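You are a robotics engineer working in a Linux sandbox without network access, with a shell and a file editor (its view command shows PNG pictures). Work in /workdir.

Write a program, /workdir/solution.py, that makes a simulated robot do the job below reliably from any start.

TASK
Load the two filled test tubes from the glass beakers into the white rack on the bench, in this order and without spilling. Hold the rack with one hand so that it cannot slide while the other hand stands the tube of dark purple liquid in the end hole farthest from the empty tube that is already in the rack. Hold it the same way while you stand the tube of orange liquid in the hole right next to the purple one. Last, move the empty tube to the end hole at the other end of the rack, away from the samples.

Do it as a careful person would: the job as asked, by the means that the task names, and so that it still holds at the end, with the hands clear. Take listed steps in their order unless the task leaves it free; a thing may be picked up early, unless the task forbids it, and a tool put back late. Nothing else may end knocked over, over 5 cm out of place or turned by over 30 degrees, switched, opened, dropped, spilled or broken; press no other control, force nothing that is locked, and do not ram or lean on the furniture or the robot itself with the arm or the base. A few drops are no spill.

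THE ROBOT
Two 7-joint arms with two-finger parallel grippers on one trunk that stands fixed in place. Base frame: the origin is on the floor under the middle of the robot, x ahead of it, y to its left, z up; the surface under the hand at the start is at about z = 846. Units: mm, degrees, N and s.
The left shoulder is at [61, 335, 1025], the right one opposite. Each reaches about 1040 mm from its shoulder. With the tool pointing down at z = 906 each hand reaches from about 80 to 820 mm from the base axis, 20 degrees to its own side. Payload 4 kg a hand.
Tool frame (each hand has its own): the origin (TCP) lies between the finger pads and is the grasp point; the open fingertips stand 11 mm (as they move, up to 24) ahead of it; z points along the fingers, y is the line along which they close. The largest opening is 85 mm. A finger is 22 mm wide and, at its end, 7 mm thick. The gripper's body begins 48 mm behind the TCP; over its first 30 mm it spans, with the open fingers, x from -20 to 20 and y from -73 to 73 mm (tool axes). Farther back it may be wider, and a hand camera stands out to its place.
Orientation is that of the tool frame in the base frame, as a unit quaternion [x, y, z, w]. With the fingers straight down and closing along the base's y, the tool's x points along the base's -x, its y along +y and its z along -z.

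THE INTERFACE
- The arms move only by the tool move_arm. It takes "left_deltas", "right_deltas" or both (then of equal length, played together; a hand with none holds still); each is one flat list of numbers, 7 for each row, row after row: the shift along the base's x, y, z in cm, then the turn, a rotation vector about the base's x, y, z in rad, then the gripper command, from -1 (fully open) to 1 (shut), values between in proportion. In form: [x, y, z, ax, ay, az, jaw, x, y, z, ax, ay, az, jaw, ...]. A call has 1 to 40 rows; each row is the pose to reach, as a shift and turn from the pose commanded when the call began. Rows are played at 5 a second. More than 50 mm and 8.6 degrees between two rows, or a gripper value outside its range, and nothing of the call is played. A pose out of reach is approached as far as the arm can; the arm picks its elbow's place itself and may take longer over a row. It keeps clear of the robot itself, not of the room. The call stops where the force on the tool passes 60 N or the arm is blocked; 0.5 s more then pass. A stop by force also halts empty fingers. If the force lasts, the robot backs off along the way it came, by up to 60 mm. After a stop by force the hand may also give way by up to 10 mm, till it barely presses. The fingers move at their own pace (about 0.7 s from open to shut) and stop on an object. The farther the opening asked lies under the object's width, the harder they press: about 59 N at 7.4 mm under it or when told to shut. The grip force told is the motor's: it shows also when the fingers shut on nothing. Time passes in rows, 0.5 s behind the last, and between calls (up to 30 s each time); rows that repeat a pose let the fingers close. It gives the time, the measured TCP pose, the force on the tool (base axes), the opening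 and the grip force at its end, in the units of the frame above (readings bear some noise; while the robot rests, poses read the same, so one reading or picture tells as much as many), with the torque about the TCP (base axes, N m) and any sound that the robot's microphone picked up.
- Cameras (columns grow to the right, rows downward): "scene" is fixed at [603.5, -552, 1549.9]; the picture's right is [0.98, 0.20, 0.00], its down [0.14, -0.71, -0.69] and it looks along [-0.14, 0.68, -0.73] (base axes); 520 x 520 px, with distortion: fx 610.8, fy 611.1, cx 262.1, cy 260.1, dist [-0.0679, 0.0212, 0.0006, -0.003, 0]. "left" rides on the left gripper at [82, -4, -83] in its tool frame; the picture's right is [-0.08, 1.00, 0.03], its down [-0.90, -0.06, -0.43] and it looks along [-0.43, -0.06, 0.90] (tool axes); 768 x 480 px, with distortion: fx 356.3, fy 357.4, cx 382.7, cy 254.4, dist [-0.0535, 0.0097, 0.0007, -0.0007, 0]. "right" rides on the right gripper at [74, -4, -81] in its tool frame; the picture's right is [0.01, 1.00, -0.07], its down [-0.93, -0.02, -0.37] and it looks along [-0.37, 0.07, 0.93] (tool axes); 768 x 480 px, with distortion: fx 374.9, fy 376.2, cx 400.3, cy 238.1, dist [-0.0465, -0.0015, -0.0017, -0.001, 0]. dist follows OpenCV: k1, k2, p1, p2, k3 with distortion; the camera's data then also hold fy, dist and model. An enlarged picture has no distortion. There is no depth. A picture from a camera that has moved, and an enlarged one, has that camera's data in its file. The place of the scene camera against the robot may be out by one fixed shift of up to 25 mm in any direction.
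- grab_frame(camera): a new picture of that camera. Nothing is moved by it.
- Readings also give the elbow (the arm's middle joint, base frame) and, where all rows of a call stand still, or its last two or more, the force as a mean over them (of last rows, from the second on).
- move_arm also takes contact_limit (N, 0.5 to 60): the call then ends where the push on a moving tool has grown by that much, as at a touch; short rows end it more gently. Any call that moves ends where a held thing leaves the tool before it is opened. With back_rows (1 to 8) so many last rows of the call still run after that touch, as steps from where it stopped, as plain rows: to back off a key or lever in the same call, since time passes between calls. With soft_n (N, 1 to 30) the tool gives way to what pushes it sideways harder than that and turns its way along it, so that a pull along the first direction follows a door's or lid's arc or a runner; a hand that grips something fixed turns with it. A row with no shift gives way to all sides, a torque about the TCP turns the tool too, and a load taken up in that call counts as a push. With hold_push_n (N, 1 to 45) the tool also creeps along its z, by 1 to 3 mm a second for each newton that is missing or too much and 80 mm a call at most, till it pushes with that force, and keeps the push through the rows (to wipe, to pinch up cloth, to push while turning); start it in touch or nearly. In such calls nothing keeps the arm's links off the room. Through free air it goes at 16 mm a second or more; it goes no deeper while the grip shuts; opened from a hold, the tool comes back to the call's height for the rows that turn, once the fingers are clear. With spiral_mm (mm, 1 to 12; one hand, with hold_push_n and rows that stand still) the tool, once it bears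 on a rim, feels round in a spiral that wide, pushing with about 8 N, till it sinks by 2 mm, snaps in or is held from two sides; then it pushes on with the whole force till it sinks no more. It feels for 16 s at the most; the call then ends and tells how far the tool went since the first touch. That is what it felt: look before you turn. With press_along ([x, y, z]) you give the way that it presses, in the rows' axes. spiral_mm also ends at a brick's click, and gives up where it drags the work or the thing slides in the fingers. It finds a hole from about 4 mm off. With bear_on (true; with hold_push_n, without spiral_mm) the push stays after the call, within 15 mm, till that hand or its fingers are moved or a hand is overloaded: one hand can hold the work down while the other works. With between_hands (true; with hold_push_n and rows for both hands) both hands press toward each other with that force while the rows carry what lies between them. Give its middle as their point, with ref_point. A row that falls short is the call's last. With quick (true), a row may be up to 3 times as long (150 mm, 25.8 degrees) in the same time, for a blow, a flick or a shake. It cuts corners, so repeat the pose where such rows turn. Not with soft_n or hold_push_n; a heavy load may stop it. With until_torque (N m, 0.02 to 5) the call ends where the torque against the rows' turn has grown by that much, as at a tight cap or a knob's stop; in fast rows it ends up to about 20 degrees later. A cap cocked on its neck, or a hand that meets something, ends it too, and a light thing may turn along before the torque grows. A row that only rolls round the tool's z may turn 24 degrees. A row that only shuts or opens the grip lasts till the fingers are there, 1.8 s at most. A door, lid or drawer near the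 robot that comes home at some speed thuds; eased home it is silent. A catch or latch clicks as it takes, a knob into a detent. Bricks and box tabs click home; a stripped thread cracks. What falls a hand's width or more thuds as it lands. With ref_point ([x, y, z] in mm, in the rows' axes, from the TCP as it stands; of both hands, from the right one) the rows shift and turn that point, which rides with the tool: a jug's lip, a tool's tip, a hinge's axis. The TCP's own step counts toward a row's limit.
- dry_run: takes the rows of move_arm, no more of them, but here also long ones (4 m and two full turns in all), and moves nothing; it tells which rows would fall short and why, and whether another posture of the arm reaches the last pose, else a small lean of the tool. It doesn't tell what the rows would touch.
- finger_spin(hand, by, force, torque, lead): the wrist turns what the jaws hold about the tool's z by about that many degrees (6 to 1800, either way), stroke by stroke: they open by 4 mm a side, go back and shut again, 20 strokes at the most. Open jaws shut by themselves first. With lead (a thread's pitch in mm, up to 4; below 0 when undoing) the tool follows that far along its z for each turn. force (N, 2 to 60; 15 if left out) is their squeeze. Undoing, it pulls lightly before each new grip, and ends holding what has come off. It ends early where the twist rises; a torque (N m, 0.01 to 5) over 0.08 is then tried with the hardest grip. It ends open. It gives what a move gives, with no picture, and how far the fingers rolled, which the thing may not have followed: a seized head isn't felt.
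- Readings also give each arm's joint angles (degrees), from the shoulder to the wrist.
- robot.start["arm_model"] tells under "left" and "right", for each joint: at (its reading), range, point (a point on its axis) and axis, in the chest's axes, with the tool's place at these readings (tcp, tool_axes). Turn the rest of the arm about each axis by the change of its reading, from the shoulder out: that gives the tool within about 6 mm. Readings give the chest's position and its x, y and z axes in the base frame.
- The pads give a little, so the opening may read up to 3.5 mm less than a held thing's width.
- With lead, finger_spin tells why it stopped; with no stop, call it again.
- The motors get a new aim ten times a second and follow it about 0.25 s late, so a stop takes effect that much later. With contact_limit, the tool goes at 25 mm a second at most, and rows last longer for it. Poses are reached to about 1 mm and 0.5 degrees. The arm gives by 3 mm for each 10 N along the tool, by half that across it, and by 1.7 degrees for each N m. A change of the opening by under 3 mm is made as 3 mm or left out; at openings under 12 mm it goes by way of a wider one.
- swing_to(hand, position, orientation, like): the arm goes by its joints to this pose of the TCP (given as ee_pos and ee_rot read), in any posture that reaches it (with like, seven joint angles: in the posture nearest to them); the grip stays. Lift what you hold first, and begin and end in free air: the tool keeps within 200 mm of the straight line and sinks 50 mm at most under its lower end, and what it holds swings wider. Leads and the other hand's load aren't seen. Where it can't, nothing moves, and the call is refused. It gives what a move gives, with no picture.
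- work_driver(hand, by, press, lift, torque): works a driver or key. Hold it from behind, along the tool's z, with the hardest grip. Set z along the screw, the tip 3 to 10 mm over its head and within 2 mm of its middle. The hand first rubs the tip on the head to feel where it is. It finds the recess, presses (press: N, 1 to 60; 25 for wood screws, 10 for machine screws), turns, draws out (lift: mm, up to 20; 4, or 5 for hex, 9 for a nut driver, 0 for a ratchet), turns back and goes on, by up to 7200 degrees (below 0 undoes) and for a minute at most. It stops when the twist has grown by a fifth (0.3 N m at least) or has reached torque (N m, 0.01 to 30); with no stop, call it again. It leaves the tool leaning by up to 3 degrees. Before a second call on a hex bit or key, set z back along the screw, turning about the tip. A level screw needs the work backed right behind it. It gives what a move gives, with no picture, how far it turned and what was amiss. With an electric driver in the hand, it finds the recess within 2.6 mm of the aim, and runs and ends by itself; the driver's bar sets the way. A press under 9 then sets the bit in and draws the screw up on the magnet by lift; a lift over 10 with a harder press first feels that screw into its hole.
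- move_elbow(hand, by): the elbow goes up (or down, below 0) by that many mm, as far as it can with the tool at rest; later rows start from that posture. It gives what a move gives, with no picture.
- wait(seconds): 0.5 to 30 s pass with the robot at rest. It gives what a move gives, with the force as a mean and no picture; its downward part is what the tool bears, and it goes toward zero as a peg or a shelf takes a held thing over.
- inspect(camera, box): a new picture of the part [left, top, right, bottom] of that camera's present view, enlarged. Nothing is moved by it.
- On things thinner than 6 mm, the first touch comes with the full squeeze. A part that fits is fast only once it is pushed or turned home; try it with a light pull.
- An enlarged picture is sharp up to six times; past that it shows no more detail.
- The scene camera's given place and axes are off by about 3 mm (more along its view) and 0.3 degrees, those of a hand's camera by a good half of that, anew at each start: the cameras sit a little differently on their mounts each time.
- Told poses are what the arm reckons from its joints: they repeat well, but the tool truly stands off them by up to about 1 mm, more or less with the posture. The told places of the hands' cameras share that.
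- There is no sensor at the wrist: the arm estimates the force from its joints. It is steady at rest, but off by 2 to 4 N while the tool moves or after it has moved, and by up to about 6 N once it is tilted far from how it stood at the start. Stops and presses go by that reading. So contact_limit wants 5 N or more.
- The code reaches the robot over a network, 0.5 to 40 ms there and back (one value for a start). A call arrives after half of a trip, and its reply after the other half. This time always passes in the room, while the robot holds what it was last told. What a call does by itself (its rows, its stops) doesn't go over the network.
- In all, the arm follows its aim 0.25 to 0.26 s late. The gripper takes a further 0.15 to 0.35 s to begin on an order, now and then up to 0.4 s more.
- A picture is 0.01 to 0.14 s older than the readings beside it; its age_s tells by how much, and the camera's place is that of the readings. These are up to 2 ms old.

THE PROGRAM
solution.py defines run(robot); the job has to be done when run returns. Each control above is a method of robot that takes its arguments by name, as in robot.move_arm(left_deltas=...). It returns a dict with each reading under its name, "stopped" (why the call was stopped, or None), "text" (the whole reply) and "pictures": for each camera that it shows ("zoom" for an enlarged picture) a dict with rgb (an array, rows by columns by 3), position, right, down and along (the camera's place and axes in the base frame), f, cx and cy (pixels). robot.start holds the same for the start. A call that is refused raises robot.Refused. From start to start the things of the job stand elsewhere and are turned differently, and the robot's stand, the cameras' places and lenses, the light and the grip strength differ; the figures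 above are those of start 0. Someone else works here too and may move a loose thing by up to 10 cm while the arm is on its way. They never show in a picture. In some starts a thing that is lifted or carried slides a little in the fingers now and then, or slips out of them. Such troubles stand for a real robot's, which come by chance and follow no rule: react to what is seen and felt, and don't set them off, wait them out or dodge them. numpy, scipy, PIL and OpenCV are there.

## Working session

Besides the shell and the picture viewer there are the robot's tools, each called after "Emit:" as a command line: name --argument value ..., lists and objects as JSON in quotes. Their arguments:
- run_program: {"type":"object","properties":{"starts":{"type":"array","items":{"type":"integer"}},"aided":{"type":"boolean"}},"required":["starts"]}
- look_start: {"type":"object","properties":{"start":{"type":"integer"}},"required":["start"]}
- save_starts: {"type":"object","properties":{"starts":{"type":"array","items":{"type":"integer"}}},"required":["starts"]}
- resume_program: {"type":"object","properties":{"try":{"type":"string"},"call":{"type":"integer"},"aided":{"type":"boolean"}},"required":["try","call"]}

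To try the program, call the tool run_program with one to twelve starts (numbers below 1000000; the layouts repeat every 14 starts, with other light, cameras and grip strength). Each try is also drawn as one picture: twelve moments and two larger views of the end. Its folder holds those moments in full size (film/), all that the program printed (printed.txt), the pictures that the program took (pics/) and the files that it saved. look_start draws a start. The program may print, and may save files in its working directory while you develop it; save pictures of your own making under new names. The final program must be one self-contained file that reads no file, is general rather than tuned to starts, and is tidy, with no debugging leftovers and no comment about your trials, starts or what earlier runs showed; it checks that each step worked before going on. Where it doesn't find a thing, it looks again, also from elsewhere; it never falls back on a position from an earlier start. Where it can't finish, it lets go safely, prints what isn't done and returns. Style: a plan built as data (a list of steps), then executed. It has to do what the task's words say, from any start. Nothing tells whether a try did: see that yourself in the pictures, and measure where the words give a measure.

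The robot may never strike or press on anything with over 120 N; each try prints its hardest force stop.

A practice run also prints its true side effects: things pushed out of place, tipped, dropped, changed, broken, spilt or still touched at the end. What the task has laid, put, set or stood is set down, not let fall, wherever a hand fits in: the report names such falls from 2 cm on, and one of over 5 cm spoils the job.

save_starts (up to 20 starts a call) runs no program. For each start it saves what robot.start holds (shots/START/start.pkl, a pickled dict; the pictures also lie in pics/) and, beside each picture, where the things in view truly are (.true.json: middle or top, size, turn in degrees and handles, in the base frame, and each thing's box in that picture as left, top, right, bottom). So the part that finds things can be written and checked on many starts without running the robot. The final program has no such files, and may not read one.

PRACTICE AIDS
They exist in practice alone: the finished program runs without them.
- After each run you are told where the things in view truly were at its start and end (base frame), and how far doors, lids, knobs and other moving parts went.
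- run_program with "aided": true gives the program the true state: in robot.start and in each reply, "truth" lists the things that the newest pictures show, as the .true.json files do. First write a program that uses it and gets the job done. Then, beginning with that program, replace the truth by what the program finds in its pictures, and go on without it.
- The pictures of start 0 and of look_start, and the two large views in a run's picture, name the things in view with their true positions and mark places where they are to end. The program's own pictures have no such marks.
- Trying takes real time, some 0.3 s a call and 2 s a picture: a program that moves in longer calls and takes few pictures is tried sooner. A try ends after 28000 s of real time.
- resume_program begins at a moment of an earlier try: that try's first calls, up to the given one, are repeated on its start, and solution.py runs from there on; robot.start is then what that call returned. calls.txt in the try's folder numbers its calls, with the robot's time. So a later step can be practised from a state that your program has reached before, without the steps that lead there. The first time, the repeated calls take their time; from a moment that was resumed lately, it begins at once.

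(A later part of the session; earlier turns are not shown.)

Emit:
run_program --starts '[0,4,8,9,12]' --aided true

```text
start 0: the program ran to its end; ended at 40 s after 28 calls; force stops 0; side effects: none; picture: runs/005_start0/film.png
truly, at the start (base frame, mm): test tube rack middle [479.0, -27.0, 886.0], turned 176.0 degrees; test tube middle [691.0, -35.0, 929.0], turned -90.0 degrees; first rack hole top [548.0, -32.0, 850.0], turned 176.0 degrees; test tube middle [658.0, -172.0, 929.0], turned -90.0 degrees; second rack hole top [520.0, -30.0, 850.0], turned 176.0 degrees; test tube middle [465.0, -26.0, 929.0], turned 176.0 degrees; sixth rack hole top [411.0, -22.0, 850.0], turned 176.0 degrees; cap middle [566.0, -355.0, 982.0], turned -26.0 degrees; conical flask middle [641.0, 180.0, 918.0], turned -36.0 degrees; lab bottle middle [566.0, -355.0, 918.0], turned -26.0 degrees; lab beaker middle [691.0, -33.0, 893.0], turned -90.0 degrees; lab beaker middle [658.0, -170.0, 893.0], turned -90.0 degrees; cap middle [838.0, -20.0, 982.0], turned -30.0 degrees
truly, at the end (base frame, mm): test tube rack middle [479.0, -27.0, 886.0], turned 176.0 degrees; test tube middle [691.0, -35.0, 929.0], turned -90.0 degrees; first rack hole top [548.0, -32.0, 850.0], turned 176.0 degrees; test tube middle [658.0, -172.0, 929.0], turned -90.0 degrees; second rack hole top [520.0, -30.0, 850.0], turned 176.0 degrees; test tube middle [465.0, -26.0, 929.0], turned 176.0 degrees; sixth rack hole top [411.0, -22.0, 850.0], turned 176.0 degrees; cap middle [566.0, -355.0, 982.0], turned -26.0 degrees; lab bottle middle [566.0, -355.0, 918.0], turned -26.0 degrees; conical flask middle [641.0, 180.0, 918.0], turned -36.0 degrees; lab beaker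 middle [658.0, -170.0, 893.0], turned -90.0 degrees
truly, parts that move: distiller power switch turns from 0 (shut) to 50 (open) degrees: -0 at the start, -0 to -0 on the way, -0 at the end; dial turns from 0 (shut) to 355 (open) degrees: 0 at the start, 0 to 0 on the way, 0 at the end; first heat key slides from 0 (shut) to 2 (open) mm: -0 at the start, -0 to -0 on the way, -0 at the end
[-60.1, -27.4, -43.9, 94.5, -29.2, 82.4, 23.5] [28.5, -12.0, -1.9, 94.6, 8.5, 74.0, -21.2] [379.1, 209.6, 1194.9] [380.0, -190.6, 1196.3]

start 4: the program ran to its end; ended at 40 s after 28 calls; force stops 0; side effects: none; picture: runs/005_start4/film.png
truly, at the start (base frame, mm): test tube rack middle [469.0, 46.0, 780.0], turned 100.0 degrees; test tube middle [656.0, -178.0, 818.0], turned -96.0 degrees; first rack hole top [479.0, -14.0, 749.0], turned 100.0 degrees; test tube middle [617.0, -295.0, 818.0], turned -96.0 degrees; second rack hole top [475.0, 10.0, 749.0], turned 100.0 degrees; test tube middle [467.0, 57.0, 818.0], turned 100.0 degrees; sixth rack hole top [459.0, 105.0, 749.0], turned 100.0 degrees; cap middle [545.0, -186.0, 870.0], turned 22.0 degrees; lab bottle middle [545.0, -186.0, 811.0], turned 22.0 degrees; lab beaker middle [617.0, -294.0, 792.0], turned -96.0 degrees; lab beaker middle [656.0, -177.0, 792.0], turned -96.0 degrees; measuring cylinder middle [629.0, -42.0, 866.0], turned -171.0 degrees; bottle cap middle [733.0, 321.0, 888.0], turned -118.0 degrees; stirring rod middle [515.0, 315.0, 748.0], turned -51.0 degrees; bottle cap middle [703.0, 410.0, 888.0], turned -146.0 degrees; sample bottle middle [733.0, 321.0, 819.0], turned -118.0 degrees
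truly, at the end (base frame, mm): test tube rack middle [469.0, 46.0, 780.0], turned 100.0 degrees; test tube middle [656.0, -178.0, 818.0], turned -96.0 degrees; first rack hole top [479.0, -14.0, 749.0], turned 100.0 degrees; test tube middle [617.0, -295.0, 818.0], turned -96.0 degrees; second rack hole top [475.0, 10.0, 749.0], turned 100.0 degrees; test tube middle [467.0, 57.0, 818.0], turned 100.0 degrees; sixth rack hole top [459.0, 105.0, 749.0], turned 100.0 degrees; cap middle [545.0, -186.0, 870.0], turned 22.0 degrees; lab bottle middle [545.0, -186.0, 811.0], turned 22.0 degrees; stirring rod middle [515.0, 315.0, 748.0], turned -51.0 degrees; measuring cylinder middle [629.0, -42.0, 866.0], turned -171.0 degrees; lab beaker middle [617.0, -294.0, 792.0], turned -96.0 degrees; lab beaker middle [656.0, -177.0, 792.0], turned -96.0 degrees; bottle cap middle [703.0, 410.0, 888.0], turned -146.0 degrees
truly, parts that move: dial turns from 0 (shut) to 355 (open) degrees: 0 at the start, 0 to 0 on the way, 0 at the end; distiller power switch turns from 0 (shut) to 50 (open) degrees: -0 at the start, -0 to -0 on the way, -0 at the end
[-60.1, -29.5, -48.4, 112.8, -33.6, 65.9, 29.4] [31.3, -11.8, 0.4, 113.1, 10.4, 55.4, -25.0] [379.3, 210.5, 1094.3] [379.4, -190.7, 1095.0]

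start 8: the program ran to its end; ended at 40 s after 28 calls; force stops 0; side effects: none; picture: runs/005_start8/film.png
truly, at the start (base frame, mm): test tube rack middle [536.0, 177.0, 797.0], turned -18.0 degrees; test tube middle [649.0, -115.0, 837.0], turned -91.0 degrees; first rack hole top [477.0, 197.0, 766.0], turned -18.0 degrees; test tube middle [619.0, -237.0, 837.0], turned -91.0 degrees; second rack hole top [501.0, 189.0, 766.0], turned -18.0 degrees; test tube middle [547.0, 173.0, 837.0], turned -18.0 degrees; sixth rack hole top [594.0, 158.0, 766.0], turned -18.0 degrees; measuring cylinder middle [613.0, 272.0, 880.0], turned -57.0 degrees; bottle cap middle [699.0, 401.0, 914.0], turned -85.0 degrees; lab beaker middle [619.0, -235.0, 810.0], turned -91.0 degrees; lab beaker middle [649.0, -113.0, 810.0], turned -91.0 degrees; bottle cap middle [666.0, 488.0, 914.0], turned -141.0 degrees; conical flask middle [598.0, 57.0, 834.0], turned -56.0 degrees; sample bottle middle [699.0, 401.0, 840.0], turned -85.0 degrees; stirring rod middle [381.0, 475.0, 765.0], turned -90.0 degrees; sample bottle middle [666.0, 488.0, 840.0], turned -141.0 degrees
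truly, at the end (base frame, mm): test tube rack middle [536.0, 177.0, 797.0], turned -18.0 degrees; test tube middle [649.0, -115.0, 837.0], turned -91.0 degrees; first rack hole top [477.0, 197.0, 766.0], turned -18.0 degrees; test tube middle [619.0, -237.0, 837.0], turned -91.0 degrees; second rack hole top [501.0, 189.0, 766.0], turned -18.0 degrees; test tube middle [547.0, 173.0, 837.0], turned -18.0 degrees; sixth rack hole top [594.0, 158.0, 766.0], turned -18.0 degrees; measuring cylinder middle [613.0, 272.0, 880.0], turned -57.0 degrees; lab beaker middle [619.0, -235.0, 810.0], turned -91.0 degrees; conical flask middle [598.0, 57.0, 834.0], turned -56.0 degrees; lab beaker middle [649.0, -113.0, 810.0], turned -91.0 degrees; stirring rod middle [381.0, 475.0, 765.0], turned -90.0 degrees; bottle cap middle [666.0, 488.0, 914.0], turned -141.0 degrees
truly, parts that move: distiller power switch turns from 0 (shut) to 50 (open) degrees: -0 at the start, -0 to -0 on the way, -0 at the end; dial turns from 0 (shut) to 355 (open) degrees: 0 at the start, 0 to 0 on the way, 0 at the end; first heat key slides from 0 (shut) to 1 (open) mm: -0 at the start, -0 to -0 on the way, -0 at the end
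[-64.9, -32.1, -47.4, 109.8, -36.5, 71.9, 33.0] [29.9, -12.1, -0.7, 110.1, 9.5, 58.6, -23.8] [380.1, 209.5, 1111.8] [379.5, -190.1, 1112.0]

start 9: the program ran to its end; ended at 41 s after 28 calls; force stops 0; side effects: none; picture: runs/005_start9/film.png
truly, at the start (base frame, mm): test tube rack middle [555.0, 129.0, 874.0], turned -99.0 degrees; test tube middle [644.0, -28.0, 918.0], turned -90.0 degrees; first rack hole top [566.0, 196.0, 839.0], turned -99.0 degrees; test tube middle [613.0, -165.0, 918.0], turned -90.0 degrees; second rack hole top [561.0, 169.0, 839.0], turned -99.0 degrees; test tube middle [553.0, 115.0, 918.0], turned -99.0 degrees; sixth rack hole top [544.0, 61.0, 839.0], turned -99.0 degrees; lab beaker middle [613.0, -163.0, 882.0], turned -90.0 degrees; lab beaker middle [644.0, -26.0, 882.0], turned -90.0 degrees; conical flask middle [696.0, 188.0, 908.0], turned -77.0 degrees; dial middle [650.0, -358.0, 887.0], turned to 0.0 degrees (shut 0.0, open 355.0); marker middle [739.0, -145.0, 843.0], turned 75.0 degrees; measuring cylinder middle [794.0, -58.0, 974.0], turned 127.0 degrees; kitchen timer middle [650.0, -358.0, 854.0], turned -97.0 degrees; distiller power switch middle [685.0, -453.0, 933.0], turned to -0.0 degrees (shut 0.0, open 50.0)
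truly, at the end (base frame, mm): test tube rack middle [555.0, 129.0, 874.0], turned -99.0 degrees; test tube middle [644.0, -28.0, 918.0], turned -90.0 degrees; first rack hole top [566.0, 196.0, 839.0], turned -99.0 degrees; test tube middle [613.0, -165.0, 918.0], turned -90.0 degrees; second rack hole top [561.0, 169.0, 839.0], turned -99.0 degrees; test tube middle [553.0, 115.0, 918.0], turned -99.0 degrees; sixth rack hole top [544.0, 61.0, 839.0], turned -99.0 degrees; lab beaker middle [613.0, -163.0, 882.0], turned -90.0 degrees; dial middle [650.0, -358.0, 887.0], turned to 0.0 degrees (shut 0.0, open 355.0); conical flask middle [696.0, 188.0, 908.0], turned -77.0 degrees; lab beaker middle [644.0, -26.0, 882.0], turned -90.0 degrees
truly, parts that move: dial turns from 0 (shut) to 355 (open) degrees: 0 at the start, 0 to 0 on the way, 0 at the end; distiller power switch turns from 0 (shut) to 50 (open) degrees: -0 at the start, -0 to -0 on the way, -0 at the end; first heat key slides from 0 (shut) to 2 (open) mm: -0 at the start, -0 to -0 on the way, -0 at the end; stop volume dial turns from 0 (shut) to 120 (open) degrees: 0 at the start, 0 to 0 on the way, 0 at the end
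[-59.2, -27.6, -43.7, 96.8, -29.4, 80.3, 24.5] [27.2, -11.9, -2.9, 96.5, 8.1, 72.0, -21.1] [379.4, 210.1, 1184.8] [380.3, -188.6, 1184.8]

start 12: the program ran to its end; ended at 39 s after 28 calls; force stops 0; side effects: none; picture: runs/005_start12/film.png
truly, at the start (base frame, mm): test tube rack middle [537.0, 177.0, 791.0], turned -62.0 degrees; test tube middle [690.0, -81.0, 831.0], turned -90.0 degrees; first rack hole top [508.0, 231.0, 759.0], turned -62.0 degrees; test tube middle [662.0, -205.0, 831.0], turned -90.0 degrees; second rack hole top [519.0, 209.0, 759.0], turned -62.0 degrees; test tube middle [543.0, 166.0, 831.0], turned -62.0 degrees; sixth rack hole top [566.0, 122.0, 759.0], turned -62.0 degrees; bottle cap middle [710.0, 425.0, 902.0], turned -77.0 degrees; bottle cap middle [677.0, 527.0, 902.0], turned -86.0 degrees; sample bottle middle [710.0, 425.0, 831.0], turned -77.0 degrees; stirring rod middle [438.0, 489.0, 759.0], turned -80.0 degrees; sample bottle middle [677.0, 527.0, 831.0], turned -86.0 degrees; bottle cap middle [718.0, 623.0, 902.0], turned -80.0 degrees; lab beaker middle [662.0, -203.0, 802.0], turned -90.0 degrees; lab beaker middle [690.0, -80.0, 802.0], turned -90.0 degrees; sample bottle middle [718.0, 623.0, 831.0], turned -80.0 degrees
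truly, at the end (base frame, mm): test tube rack middle [537.0, 177.0, 791.0], turned -62.0 degrees; test tube middle [690.0, -81.0, 831.0], turned -90.0 degrees; first rack hole top [508.0, 231.0, 759.0], turned -62.0 degrees; test tube middle [662.0, -205.0, 831.0], turned -90.0 degrees; second rack hole top [519.0, 209.0, 759.0], turned -62.0 degrees; test tube middle [543.0, 166.0, 831.0], turned -62.0 degrees; sixth rack hole top [566.0, 122.0, 759.0], turned -62.0 degrees; lab beaker middle [662.0, -203.0, 802.0], turned -90.0 degrees; bottle cap middle [710.0, 425.0, 902.0], turned -77.0 degrees; conical flask middle [695.0, 129.0, 819.0], turned -77.0 degrees; stirring rod middle [438.0, 489.0, 759.0], turned -80.0 degrees
truly, parts that move: dial turns from 0 (shut) to 355 (open) degrees: 0 at the start, 0 to 0 on the way, 0 at the end; first heat key slides from 0 (shut) to 1 (open) mm: -0 at the start, -0 to -0 on the way, -0 at the end; stop volume dial turns from 0 (shut) to 120 (open) degrees: 0 at the start, 0 to 0 on the way, 0 at the end; distiller power switch turns from 0 (shut) to 50 (open) degrees: -0 at the start, -0 to -0 on the way, -0 at the end
[-62.5, -31.0, -47.9, 111.1, -35.0, 69.1, 31.0] [29.2, -11.7, -1.4, 111.1, 9.7, 57.4, -24.4] [379.6, 210.0, 1104.2] [379.8, -190.0, 1104.6]
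```

```bash
cd /workdir; ls runs/005_start4/pics/*.png | wc -l; cat runs/005_start4/pics/007*.json; cat > dev/mont.py <<'EOF'
import sys,cv2,numpy as np
def mont(ims,cols,scale=1,out='/workdir/dev/m0.png'):
    h=max(i.shape[0] for i in ims); w=max(i.shape[1] for i in ims)
    ims=[cv2.copyMakeBorder(i if i.ndim==3 else cv2.cvtColor(i,8),0,h-i.shape[0],0,w-i.shape[1],0) for i in ims]
    while len(ims)%cols: ims.append(np.zeros_like(ims[0]))
    m=np.vstack([np.hstack(ims[i:i+cols]) for i in range(0,len(ims),cols)])
    cv2.imwrite(out,cv2.resize(m,None,fx=scale,fy=scale,interpolation=cv2.INTER_AREA if scale<1 else cv2.INTER_CUBIC))
if __name__=='__main__':
    ims=[]
    for f in sys.argv[3:]:
        i=cv2.imread(f); cv2.putText(i,f.split('/')[-1][:-4],(5,25),0,0.8,(0,0,255),2); ims.append(i)
    mont(ims,int(sys.argv[1]),float(sys.argv[2]))
EOF
python3 dev/mont.py 3 0.68 $(ls runs/005_start4/pics/*.png | tail -12)
```

```text
15cat: 'runs/005_start4/pics/007*.json': No such file or directory
```

View /workdir/dev/m0.png

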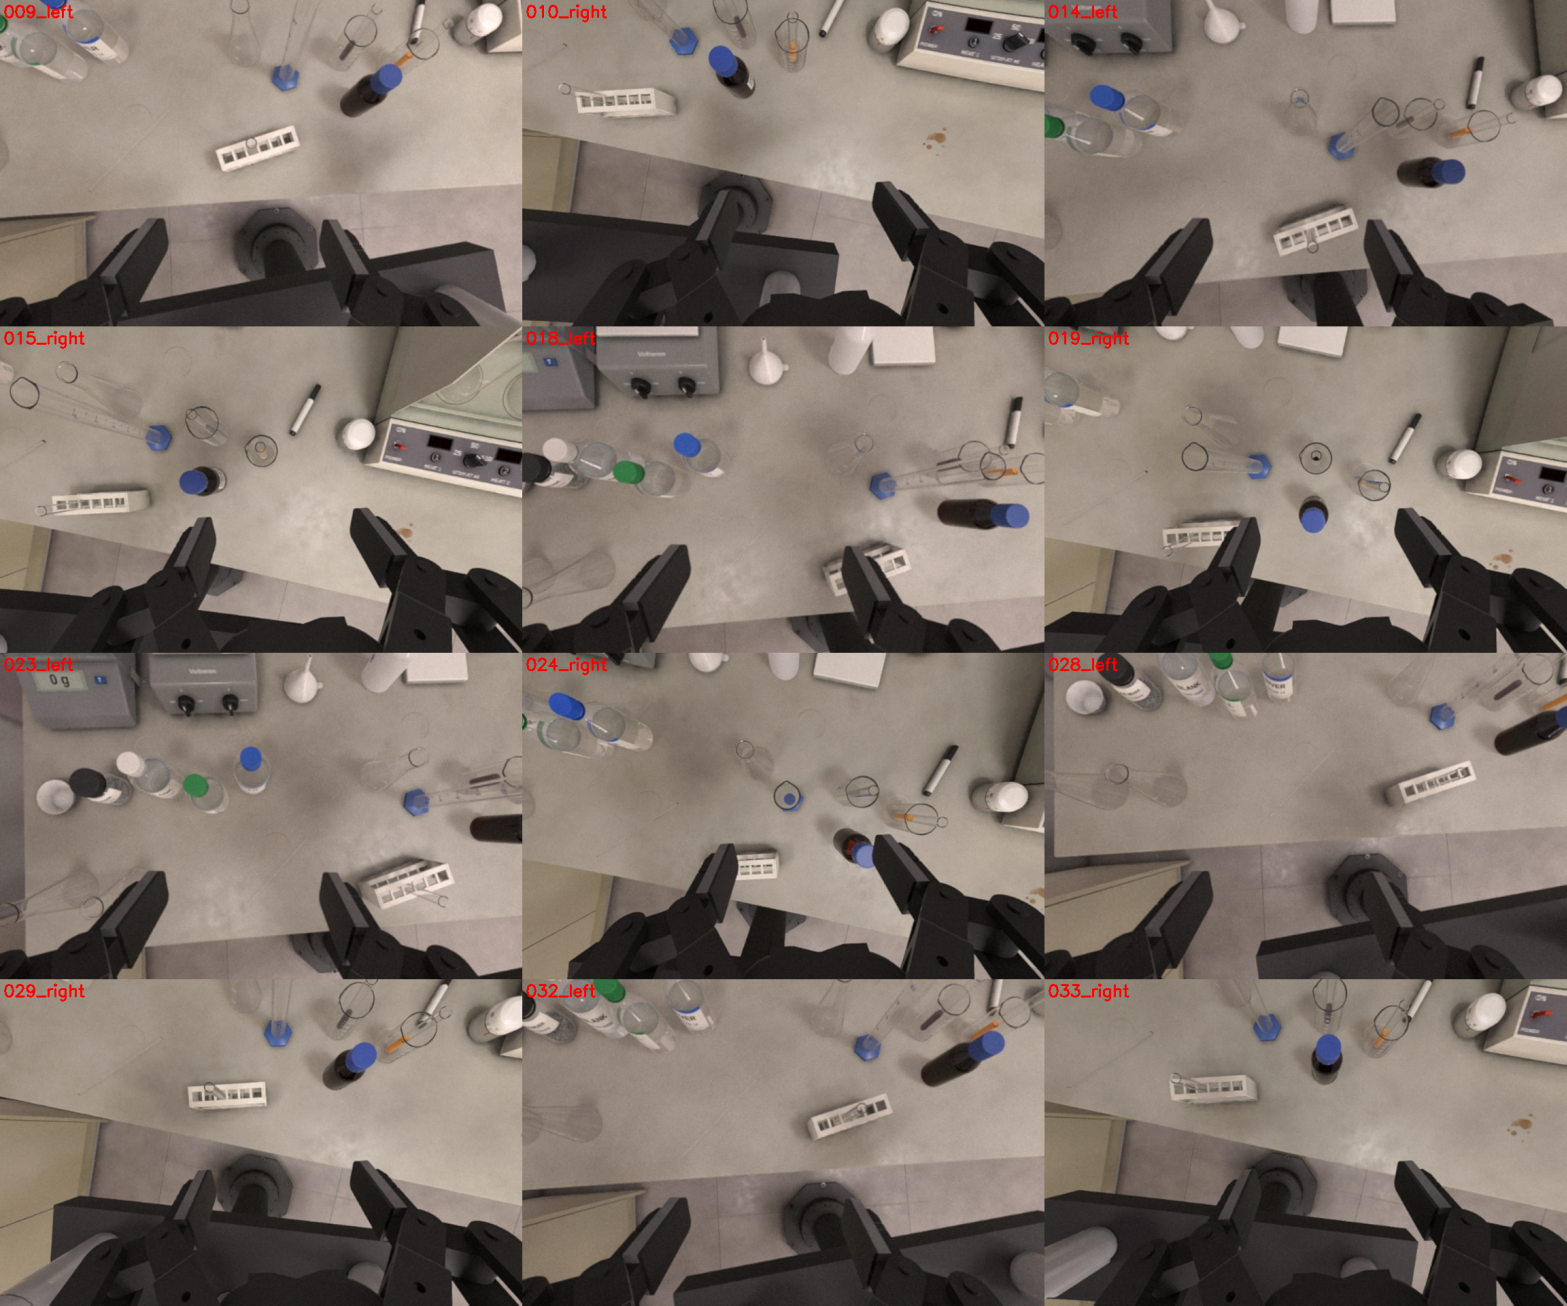

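```bash
cd /workdir; mkdir -p src; cat > src/00_head.py <<'EOF'
"""Load two filled test tubes into a held rack, then move the empty tube to the far end.

Lengths are in mm, angles in degrees unless noted, and places in the robot's base frame.
"""
from dataclasses import dataclass, replace
from functools import lru_cache
from itertools import product

import cv2
import numpy as np
from scipy import ndimage
from scipy.optimize import least_squares
from scipy.spatial.transform import Rotation

UP = np.array([0.0, 0.0, 1.0])
HANDS = ("left", "right")
SIDE = {"left": 1, "right": -1}
OTHER = {"left": "right", "right": "left"}


class Setback(Exception):
    """A step did not work, but may after a fresh look."""


class GiveUp(Exception):
    """The job cannot be finished."""


def unit(v):
    return v / np.maximum(np.linalg.norm(v, axis=-1, keepdims=True), 1e-9)


def wrap(angle):
    return (angle + 180.0) % 360.0 - 180.0


def heading(yaw):
    return np.array([np.cos(np.radians(yaw)), np.sin(np.radians(yaw)), 0.0])


def bearing(v):
    return float(np.degrees(np.arctan2(v[1], v[0])))


def apart(a, b):
    """Horizontal distance between places."""
    return np.linalg.norm((np.asarray(a)[..., :2] - np.asarray(b)[..., :2]), axis=-1)


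EOF
cat > src/10_view.py <<'EOF'
# ---------------------------------------------------------------- pictures

class View:
    """A picture with its camera model and a mask of the pixels that the robot does not hide."""

    def __init__(self, picture, camera):
        self.camera = camera
        self.rgb = np.asarray(picture["rgb"], np.float32)
        self.grey = np.log(self.rgb.mean(axis=2) + 25.0)
        self.origin = np.asarray(picture["position"], float)
        self.axes = np.array([picture["right"], picture["down"], picture["along"]], float)
        self.focal = np.array([picture["f"], picture.get("fy", picture["f"])], float)
        self.centre = np.array([picture["cx"], picture["cy"]], float)
        self.dist = np.asarray(picture.get("dist", np.zeros(5)), float)
        self.free = np.ones(self.grey.shape, np.float32)

    def project(self, points):
        """Pixel places of points; those far outside the lens's field land far off the picture."""
        local = (points - self.origin) @ self.axes.T
        depth = np.maximum(local[..., 2], 1e-3)
        x, y = np.clip(local[..., 0] / depth, -3, 3), np.clip(local[..., 1] / depth, -3, 3)
        r2 = x * x + y * y
        k1, k2, p1, p2, k3 = self.dist
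        gain = np.where(r2 < 3.0, 1 + r2 * (k1 + r2 * (k2 + r2 * k3)), 5.0)
        bent = np.stack([x * gain + 2 * p1 * x * y + p2 * (r2 + 2 * x * x),
                         y * gain + 2 * p2 * x * y + p1 * (r2 + 2 * y * y)], axis=-1)
        return bent * self.focal + self.centre

    def pixel_size(self, point):
        return max((point - self.origin) @ self.axes[2], 1.0) / self.focal[0]

    def slant(self, point):
        """Angle between the line of sight to a point and straight down."""
        return np.degrees(np.arctan2(apart(point, self.origin), self.origin[2] - point[2]))

    def pick(self, pixels, image=None):
        """Picture values at a 2-d array of pixel places, and whether each is in plain sight."""
        pixels = pixels.astype(np.float32)
        values = cv2.remap(self.grey if image is None else image, pixels, None, cv2.INTER_LINEAR,
                           borderMode=cv2.BORDER_REPLICATE)
        return values, cv2.remap(self.free, pixels, None, cv2.INTER_LINEAR) > 0.99

    def sample(self, points, image=None):
        return self.pick(self.project(points), image)

    def sees(self, points):
        return self.sample(np.atleast_2d(points)[None])[1][0]

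    def hide(self, solids):
        """Mask convex solids, each given by points on its outside."""
        for points in solids:
            pixels = self.project(points[(points - self.origin) @ self.axes[2] > 5])
            if len(pixels) > 2:
                cv2.fillConvexPoly(self.free, cv2.convexHull(pixels.astype(np.int32)), 0.0)


def level_grid(low, high, z, step):
    """Points of a horizontal grid, indexed [x, y]."""
    x, y = np.meshgrid(np.arange(low[0], high[0], step), np.arange(low[1], high[1], step), indexing="ij")
    return np.stack([x, y, np.full(x.shape, float(z))], axis=-1)


EOF
cat > dev/lib.py <<'EOF'
import glob,json,pickle,sys,time,os
sys.path.insert(0,'/workdir/dev')
from mont import mont
for _f in sorted(glob.glob('/workdir/src/*.py')): exec(compile(open(_f).read(),_f,'exec'))
def loadpic(f):
    p=json.load(open(f[:-4]+'.json')); p['rgb']=cv2.imread(f)[:,:,::-1]; return p
def loadview(f): return View(loadpic(f),f.split('_')[-1][:-4])
np.set_printoptions(precision=2,suppress=True,linewidth=200)
EOF
cat > dev/t1.py <<'EOF'
from lib import *
v=loadview('runs/002_start0/pics/004_zoom.png'); w=loadview('runs/002_start0/pics/008_right.png')
c=np.array([479.3,-27,846.]); u=heading(175.9); n=np.cross(UP,u); k=7
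a=np.arange(-100,100,1/k)
def show(v,X,b0):
    im=v.sample(X,v.rgb)[0][:,:,::-1].astype(np.uint8).copy()
    for t in range(-100,100,10):
        cv2.line(im,((t+100)*k,0),((t+100)*k,12),(0,0,255)); cv2.putText(im,str(t),((t+100)*k,24),0,0.4,(0,0,255))
        cv2.line(im,(0,(t-b0)*k),(12,(t-b0)*k),(0,0,255)); cv2.putText(im,str(t),(14,(t-b0)*k),0,0.4,(0,0,255))
    return im
b=np.arange(-30,30,1/k)
i1=show(v,c+79*UP+a[None,:,None]*u+b[:,None,None]*n,-30)
b=np.arange(-10,90,1/k)
i2=show(w,c+23*n+a[None,:,None]*u+b[:,None,None]*UP,-10)
mont([np.vstack([i1,i2])],1)
EOF
python3 dev/t1.py
```

```text
(no output)
```

View /workdir/dev/m0.png

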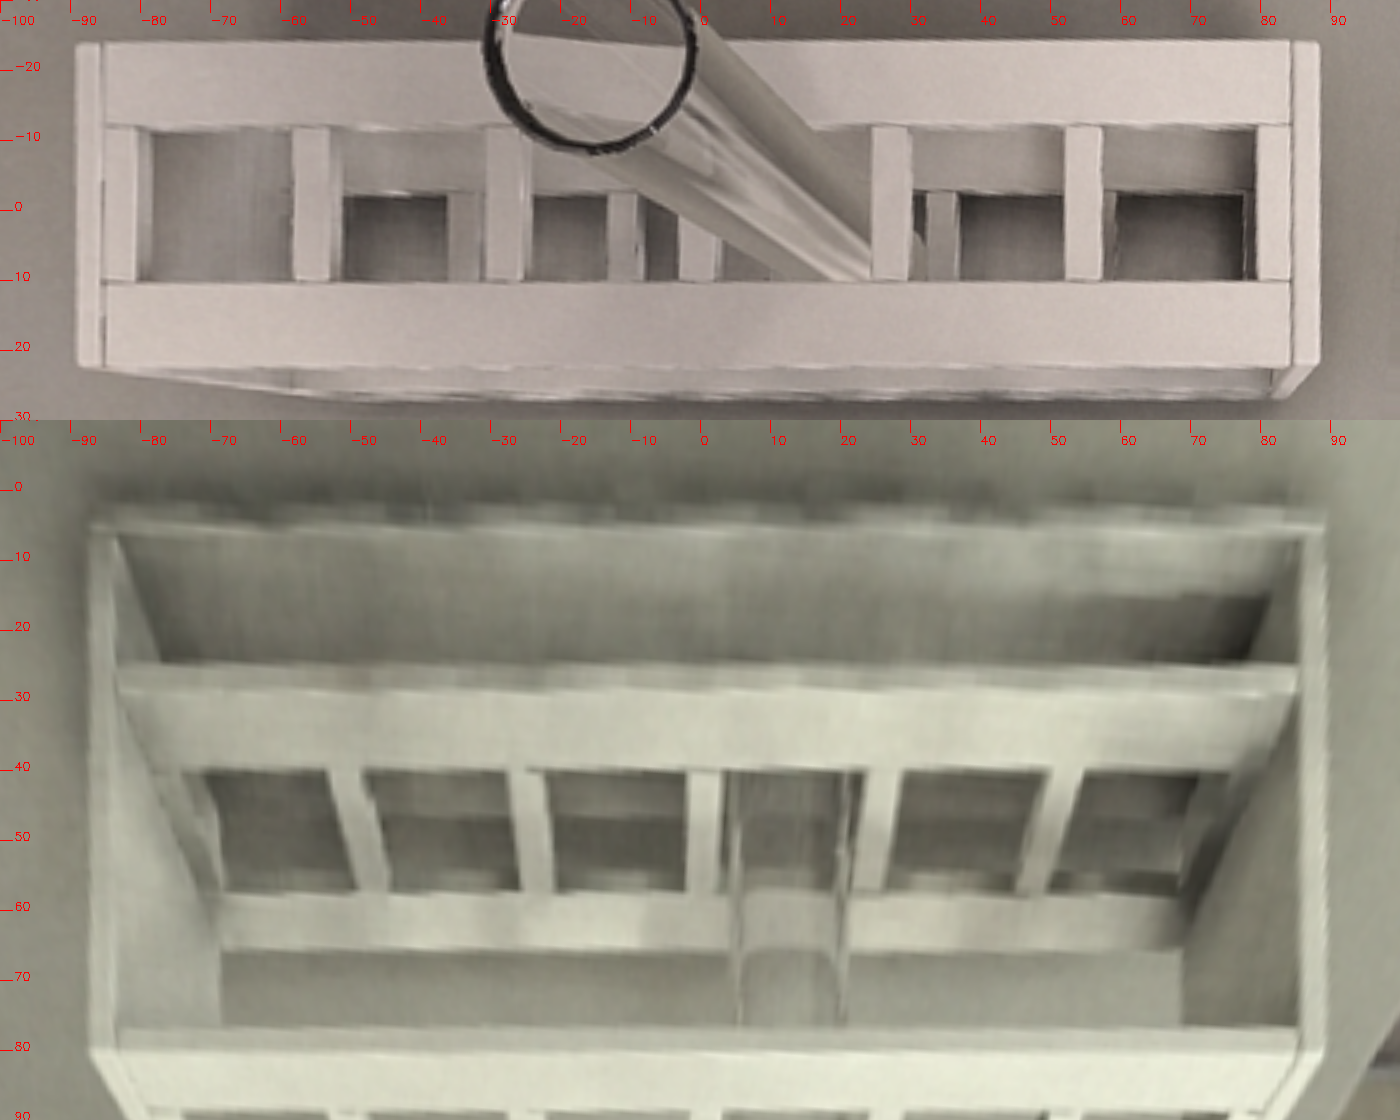

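```bash
cd /workdir; cat > dev/t2.py <<'EOF'
from lib import *
d=pickle.load(open('shots/0/start.pkl','rb'))
for h in HANDS:
    m=d['arm_model'][h]; R=np.eye(3); t=np.zeros(3)
    for a,p,q in zip(m['axis'],m['point'],m['at']):
        a=np.array(a);p=np.array(p)
        print(h,R@a,R@p+t)
        r=Rotation.from_rotvec(-a*np.radians(q)).as_matrix()
        t=t+R@(p-r@p); R=R@r
    print(R@m['tcp']+t,(R@np.array(m['tool_axes']).T).ravel())
T,out=pickle.load(open('runs/005_start4/truth.pkl','rb'))
for t,l in out[::2]: print(l['left_ee_pos'],l['left_joint angles'],l['left_elbow'],'|',l['right_ee_pos'],l['right_joint angles'],l['right_elbow'])
EOF
python3 dev/t2.py
```

```text
left [ 0.  0. -1.] [  60.   330.  -128.4]
left [-0.  1.  0.] [ 59.96 335.34   0.  ]
left [-0. -0.  1.] [ 60.02 341.73 210.38]
left [-0.  1. -0.] [ 59.94 335.34 420.79]
left [-0.  0.  1.] [ 59.96 328.95 629.25]
left [-0.  1. -0.] [ 59.93 328.86 735.22]
left [-0. -0.  1.] [ 59.94 328.71 902.72]
[  59.93  328.72 1044.72] [-1.  0. -0. -0. -1. -0. -0. -0.  1.]
right [0. 0. 1.] [  60.  -330.  -128.4]
right [0. 1. 0.] [  60.02 -335.41    0.  ]
right [ 0.  0. -1.] [  59.95 -341.74  210.35]
right [-0.  1.  0.] [  59.93 -335.36  420.73]
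right [ 0.  0. -1.] [  59.9  -328.97  629.24]
right [-0.  1. -0.] [  59.85 -328.77  735.12]
right [ 0. -0. -1.] [  59.77 -328.61  902.62]
[  59.74 -328.58 1044.62] [-1.  0. -0. -0. -1.  0. -0.  0.  1.]
[380.1, 69.8, 1095.3] [-1.2, 1.6, -52.7, 101.9, 20.4, 59.2, -49.1] [67.1, 338.0, 1446.0] | [379.8, -329.8, 1094.5] [-7.8, -16.1, -0.4, 115.9, -9.0, 56.6, 20.8] [-56.2, -319.2, 1429.2]
[539.9, 70.9, 1094.7] [2.4, 21.3, -45.7, 83.3, 32.3, 62.6, -43.7] [209.1, 330.9, 1418.0] | [540.1, -330.0, 1094.3] [-6.0, 6.3, -2.0, 96.3, -7.6, 53.5, 17.7] [104.9, -340.0, 1442.9]
[590.3, 209.4, 1095.4] [-19.7, 20.2, -47.4, 85.0, 24.1, 57.7, -21.6] [190.0, 384.0, 1421.0] | [590.1, -190.7, 1096.1] [11.5, 15.1, -6.2, 85.1, 5.7, 55.1, -9.5] [168.1, -314.1, 1430.9]
[589.5, 340.0, 1095.0] [-41.1, 19.5, -50.9, 86.7, 15.8, 56.2, -0.8] [156.9, 425.0, 1423.1] | [589.9, -60.3, 1094.0] [27.5, 22.5, -6.4, 74.8, 14.0, 60.2, -27.6] [204.8, -261.1, 1414.2]
[380.4, 339.7, 1094.8] [-60.4, -19.9, -31.9, 115.2, -28.9, 63.9, 47.0] [-17.9, 206.0, 1419.0] | [380.4, -59.0, 1094.9] [40.1, 1.6, -12.3, 101.2, 19.4, 60.1, -49.6] [70.9, -327.8, 1445.0]
[379.3, 210.5, 1094.3] [-60.1, -29.5, -48.4, 112.8, -33.6, 65.9, 29.4] [-52.0, 151.2, 1389.1] | [379.4, -190.7, 1095.0] [31.3, -11.8, 0.4, 113.1, 10.4, 55.4, -25.0] [-10.9, -379.0, 1436.9]
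```

```bash
cd /workdir; cat > dev/t3.py <<'EOF'
from lib import *
d=pickle.load(open('shots/4/start.pkl','rb'))
def fk(m,q):
    R=np.eye(3); t=np.zeros(3); A=[];P=[]
    for a,p,q0,qq in zip(m['axis'],m['point'],m['at'],q):
        a=np.array(a);p=np.array(p); A.append(R@a);P.append(R@p+t)
        r=Rotation.from_rotvec(a*np.radians(qq-q0)).as_matrix(); t=t+R@(p-r@p); R=R@r
    tcp=R@m['tcp']+t; A=np.array(A)
    return tcp+d['chest position'],R@np.array(m['tool_axes']).T,np.vstack([np.cross(A,tcp-np.array(P)).T,A.T*300])
T,out=pickle.load(open('runs/005_start4/truth.pkl','rb'))
for h in HANDS:
    m=d['arm_model'][h]; L=[l for t,l in out[::2]]
    for a,b in zip(L,L[1:]):
        q=np.array(a[h+'_joint angles']); p0,R0,_=fk(m,q); p1,R1,_=fk(m,b[h+'_joint angles'])
        for s in np.linspace(0,1,40):
            p,R,J=fk(m,q); e=np.r_[p0+(p1-p0)*s-p,300*Rotation.from_matrix(R1@R.T).as_rotvec()]
            q=q+np.degrees(np.linalg.pinv(J)@e)
        print(h,q,b[h+'_joint angles'])
EOF
python3 dev/t3.py
```

```text
left [  1.55  21.68 -47.18  83.28  33.14  62.93 -44.3 ] [2.4, 21.3, -45.7, 83.3, 32.3, 62.6, -43.7]
left [-19.9   20.28 -47.74  85.    24.3   57.75 -21.75] [-19.7, 20.2, -47.4, 85.0, 24.1, 57.7, -21.6]
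left [-40.9   19.4  -50.55  86.71  15.57  56.16  -0.62] [-41.1, 19.5, -50.9, 86.7, 15.8, 56.2, -0.8]
left [-62.56 -20.36 -33.   115.18 -29.83  64.5   48.18] [-60.4, -19.9, -31.9, 115.2, -28.9, 63.9, 47.0]
left [-60.3  -29.62 -48.41 112.8  -33.75  66.02  29.59] [-60.1, -29.5, -48.4, 112.8, -33.6, 65.9, 29.4]
right [-5.82  6.29 -1.8  96.31 -7.64 53.5  17.73] [-6.0, 6.3, -2.0, 96.3, -7.6, 53.5, 17.7]
right [11.61 15.09 -6.06 85.11  5.64 55.09 -9.46] [11.5, 15.1, -6.2, 85.1, 5.7, 55.1, -9.5]
right [ 27.5   22.5   -6.41  74.8   14.    60.2  -27.6 ] [27.5, 22.5, -6.4, 74.8, 14.0, 60.2, -27.6]
right [ 40.17   1.59 -12.22 101.21  19.4   60.09 -49.59] [40.1, 1.6, -12.3, 101.2, 19.4, 60.1, -49.6]
right [ 32.6  -11.83   1.4  113.13  10.78  55.46 -25.43] [31.3, -11.8, 0.4, 113.1, 10.4, 55.4, -25.0]
```

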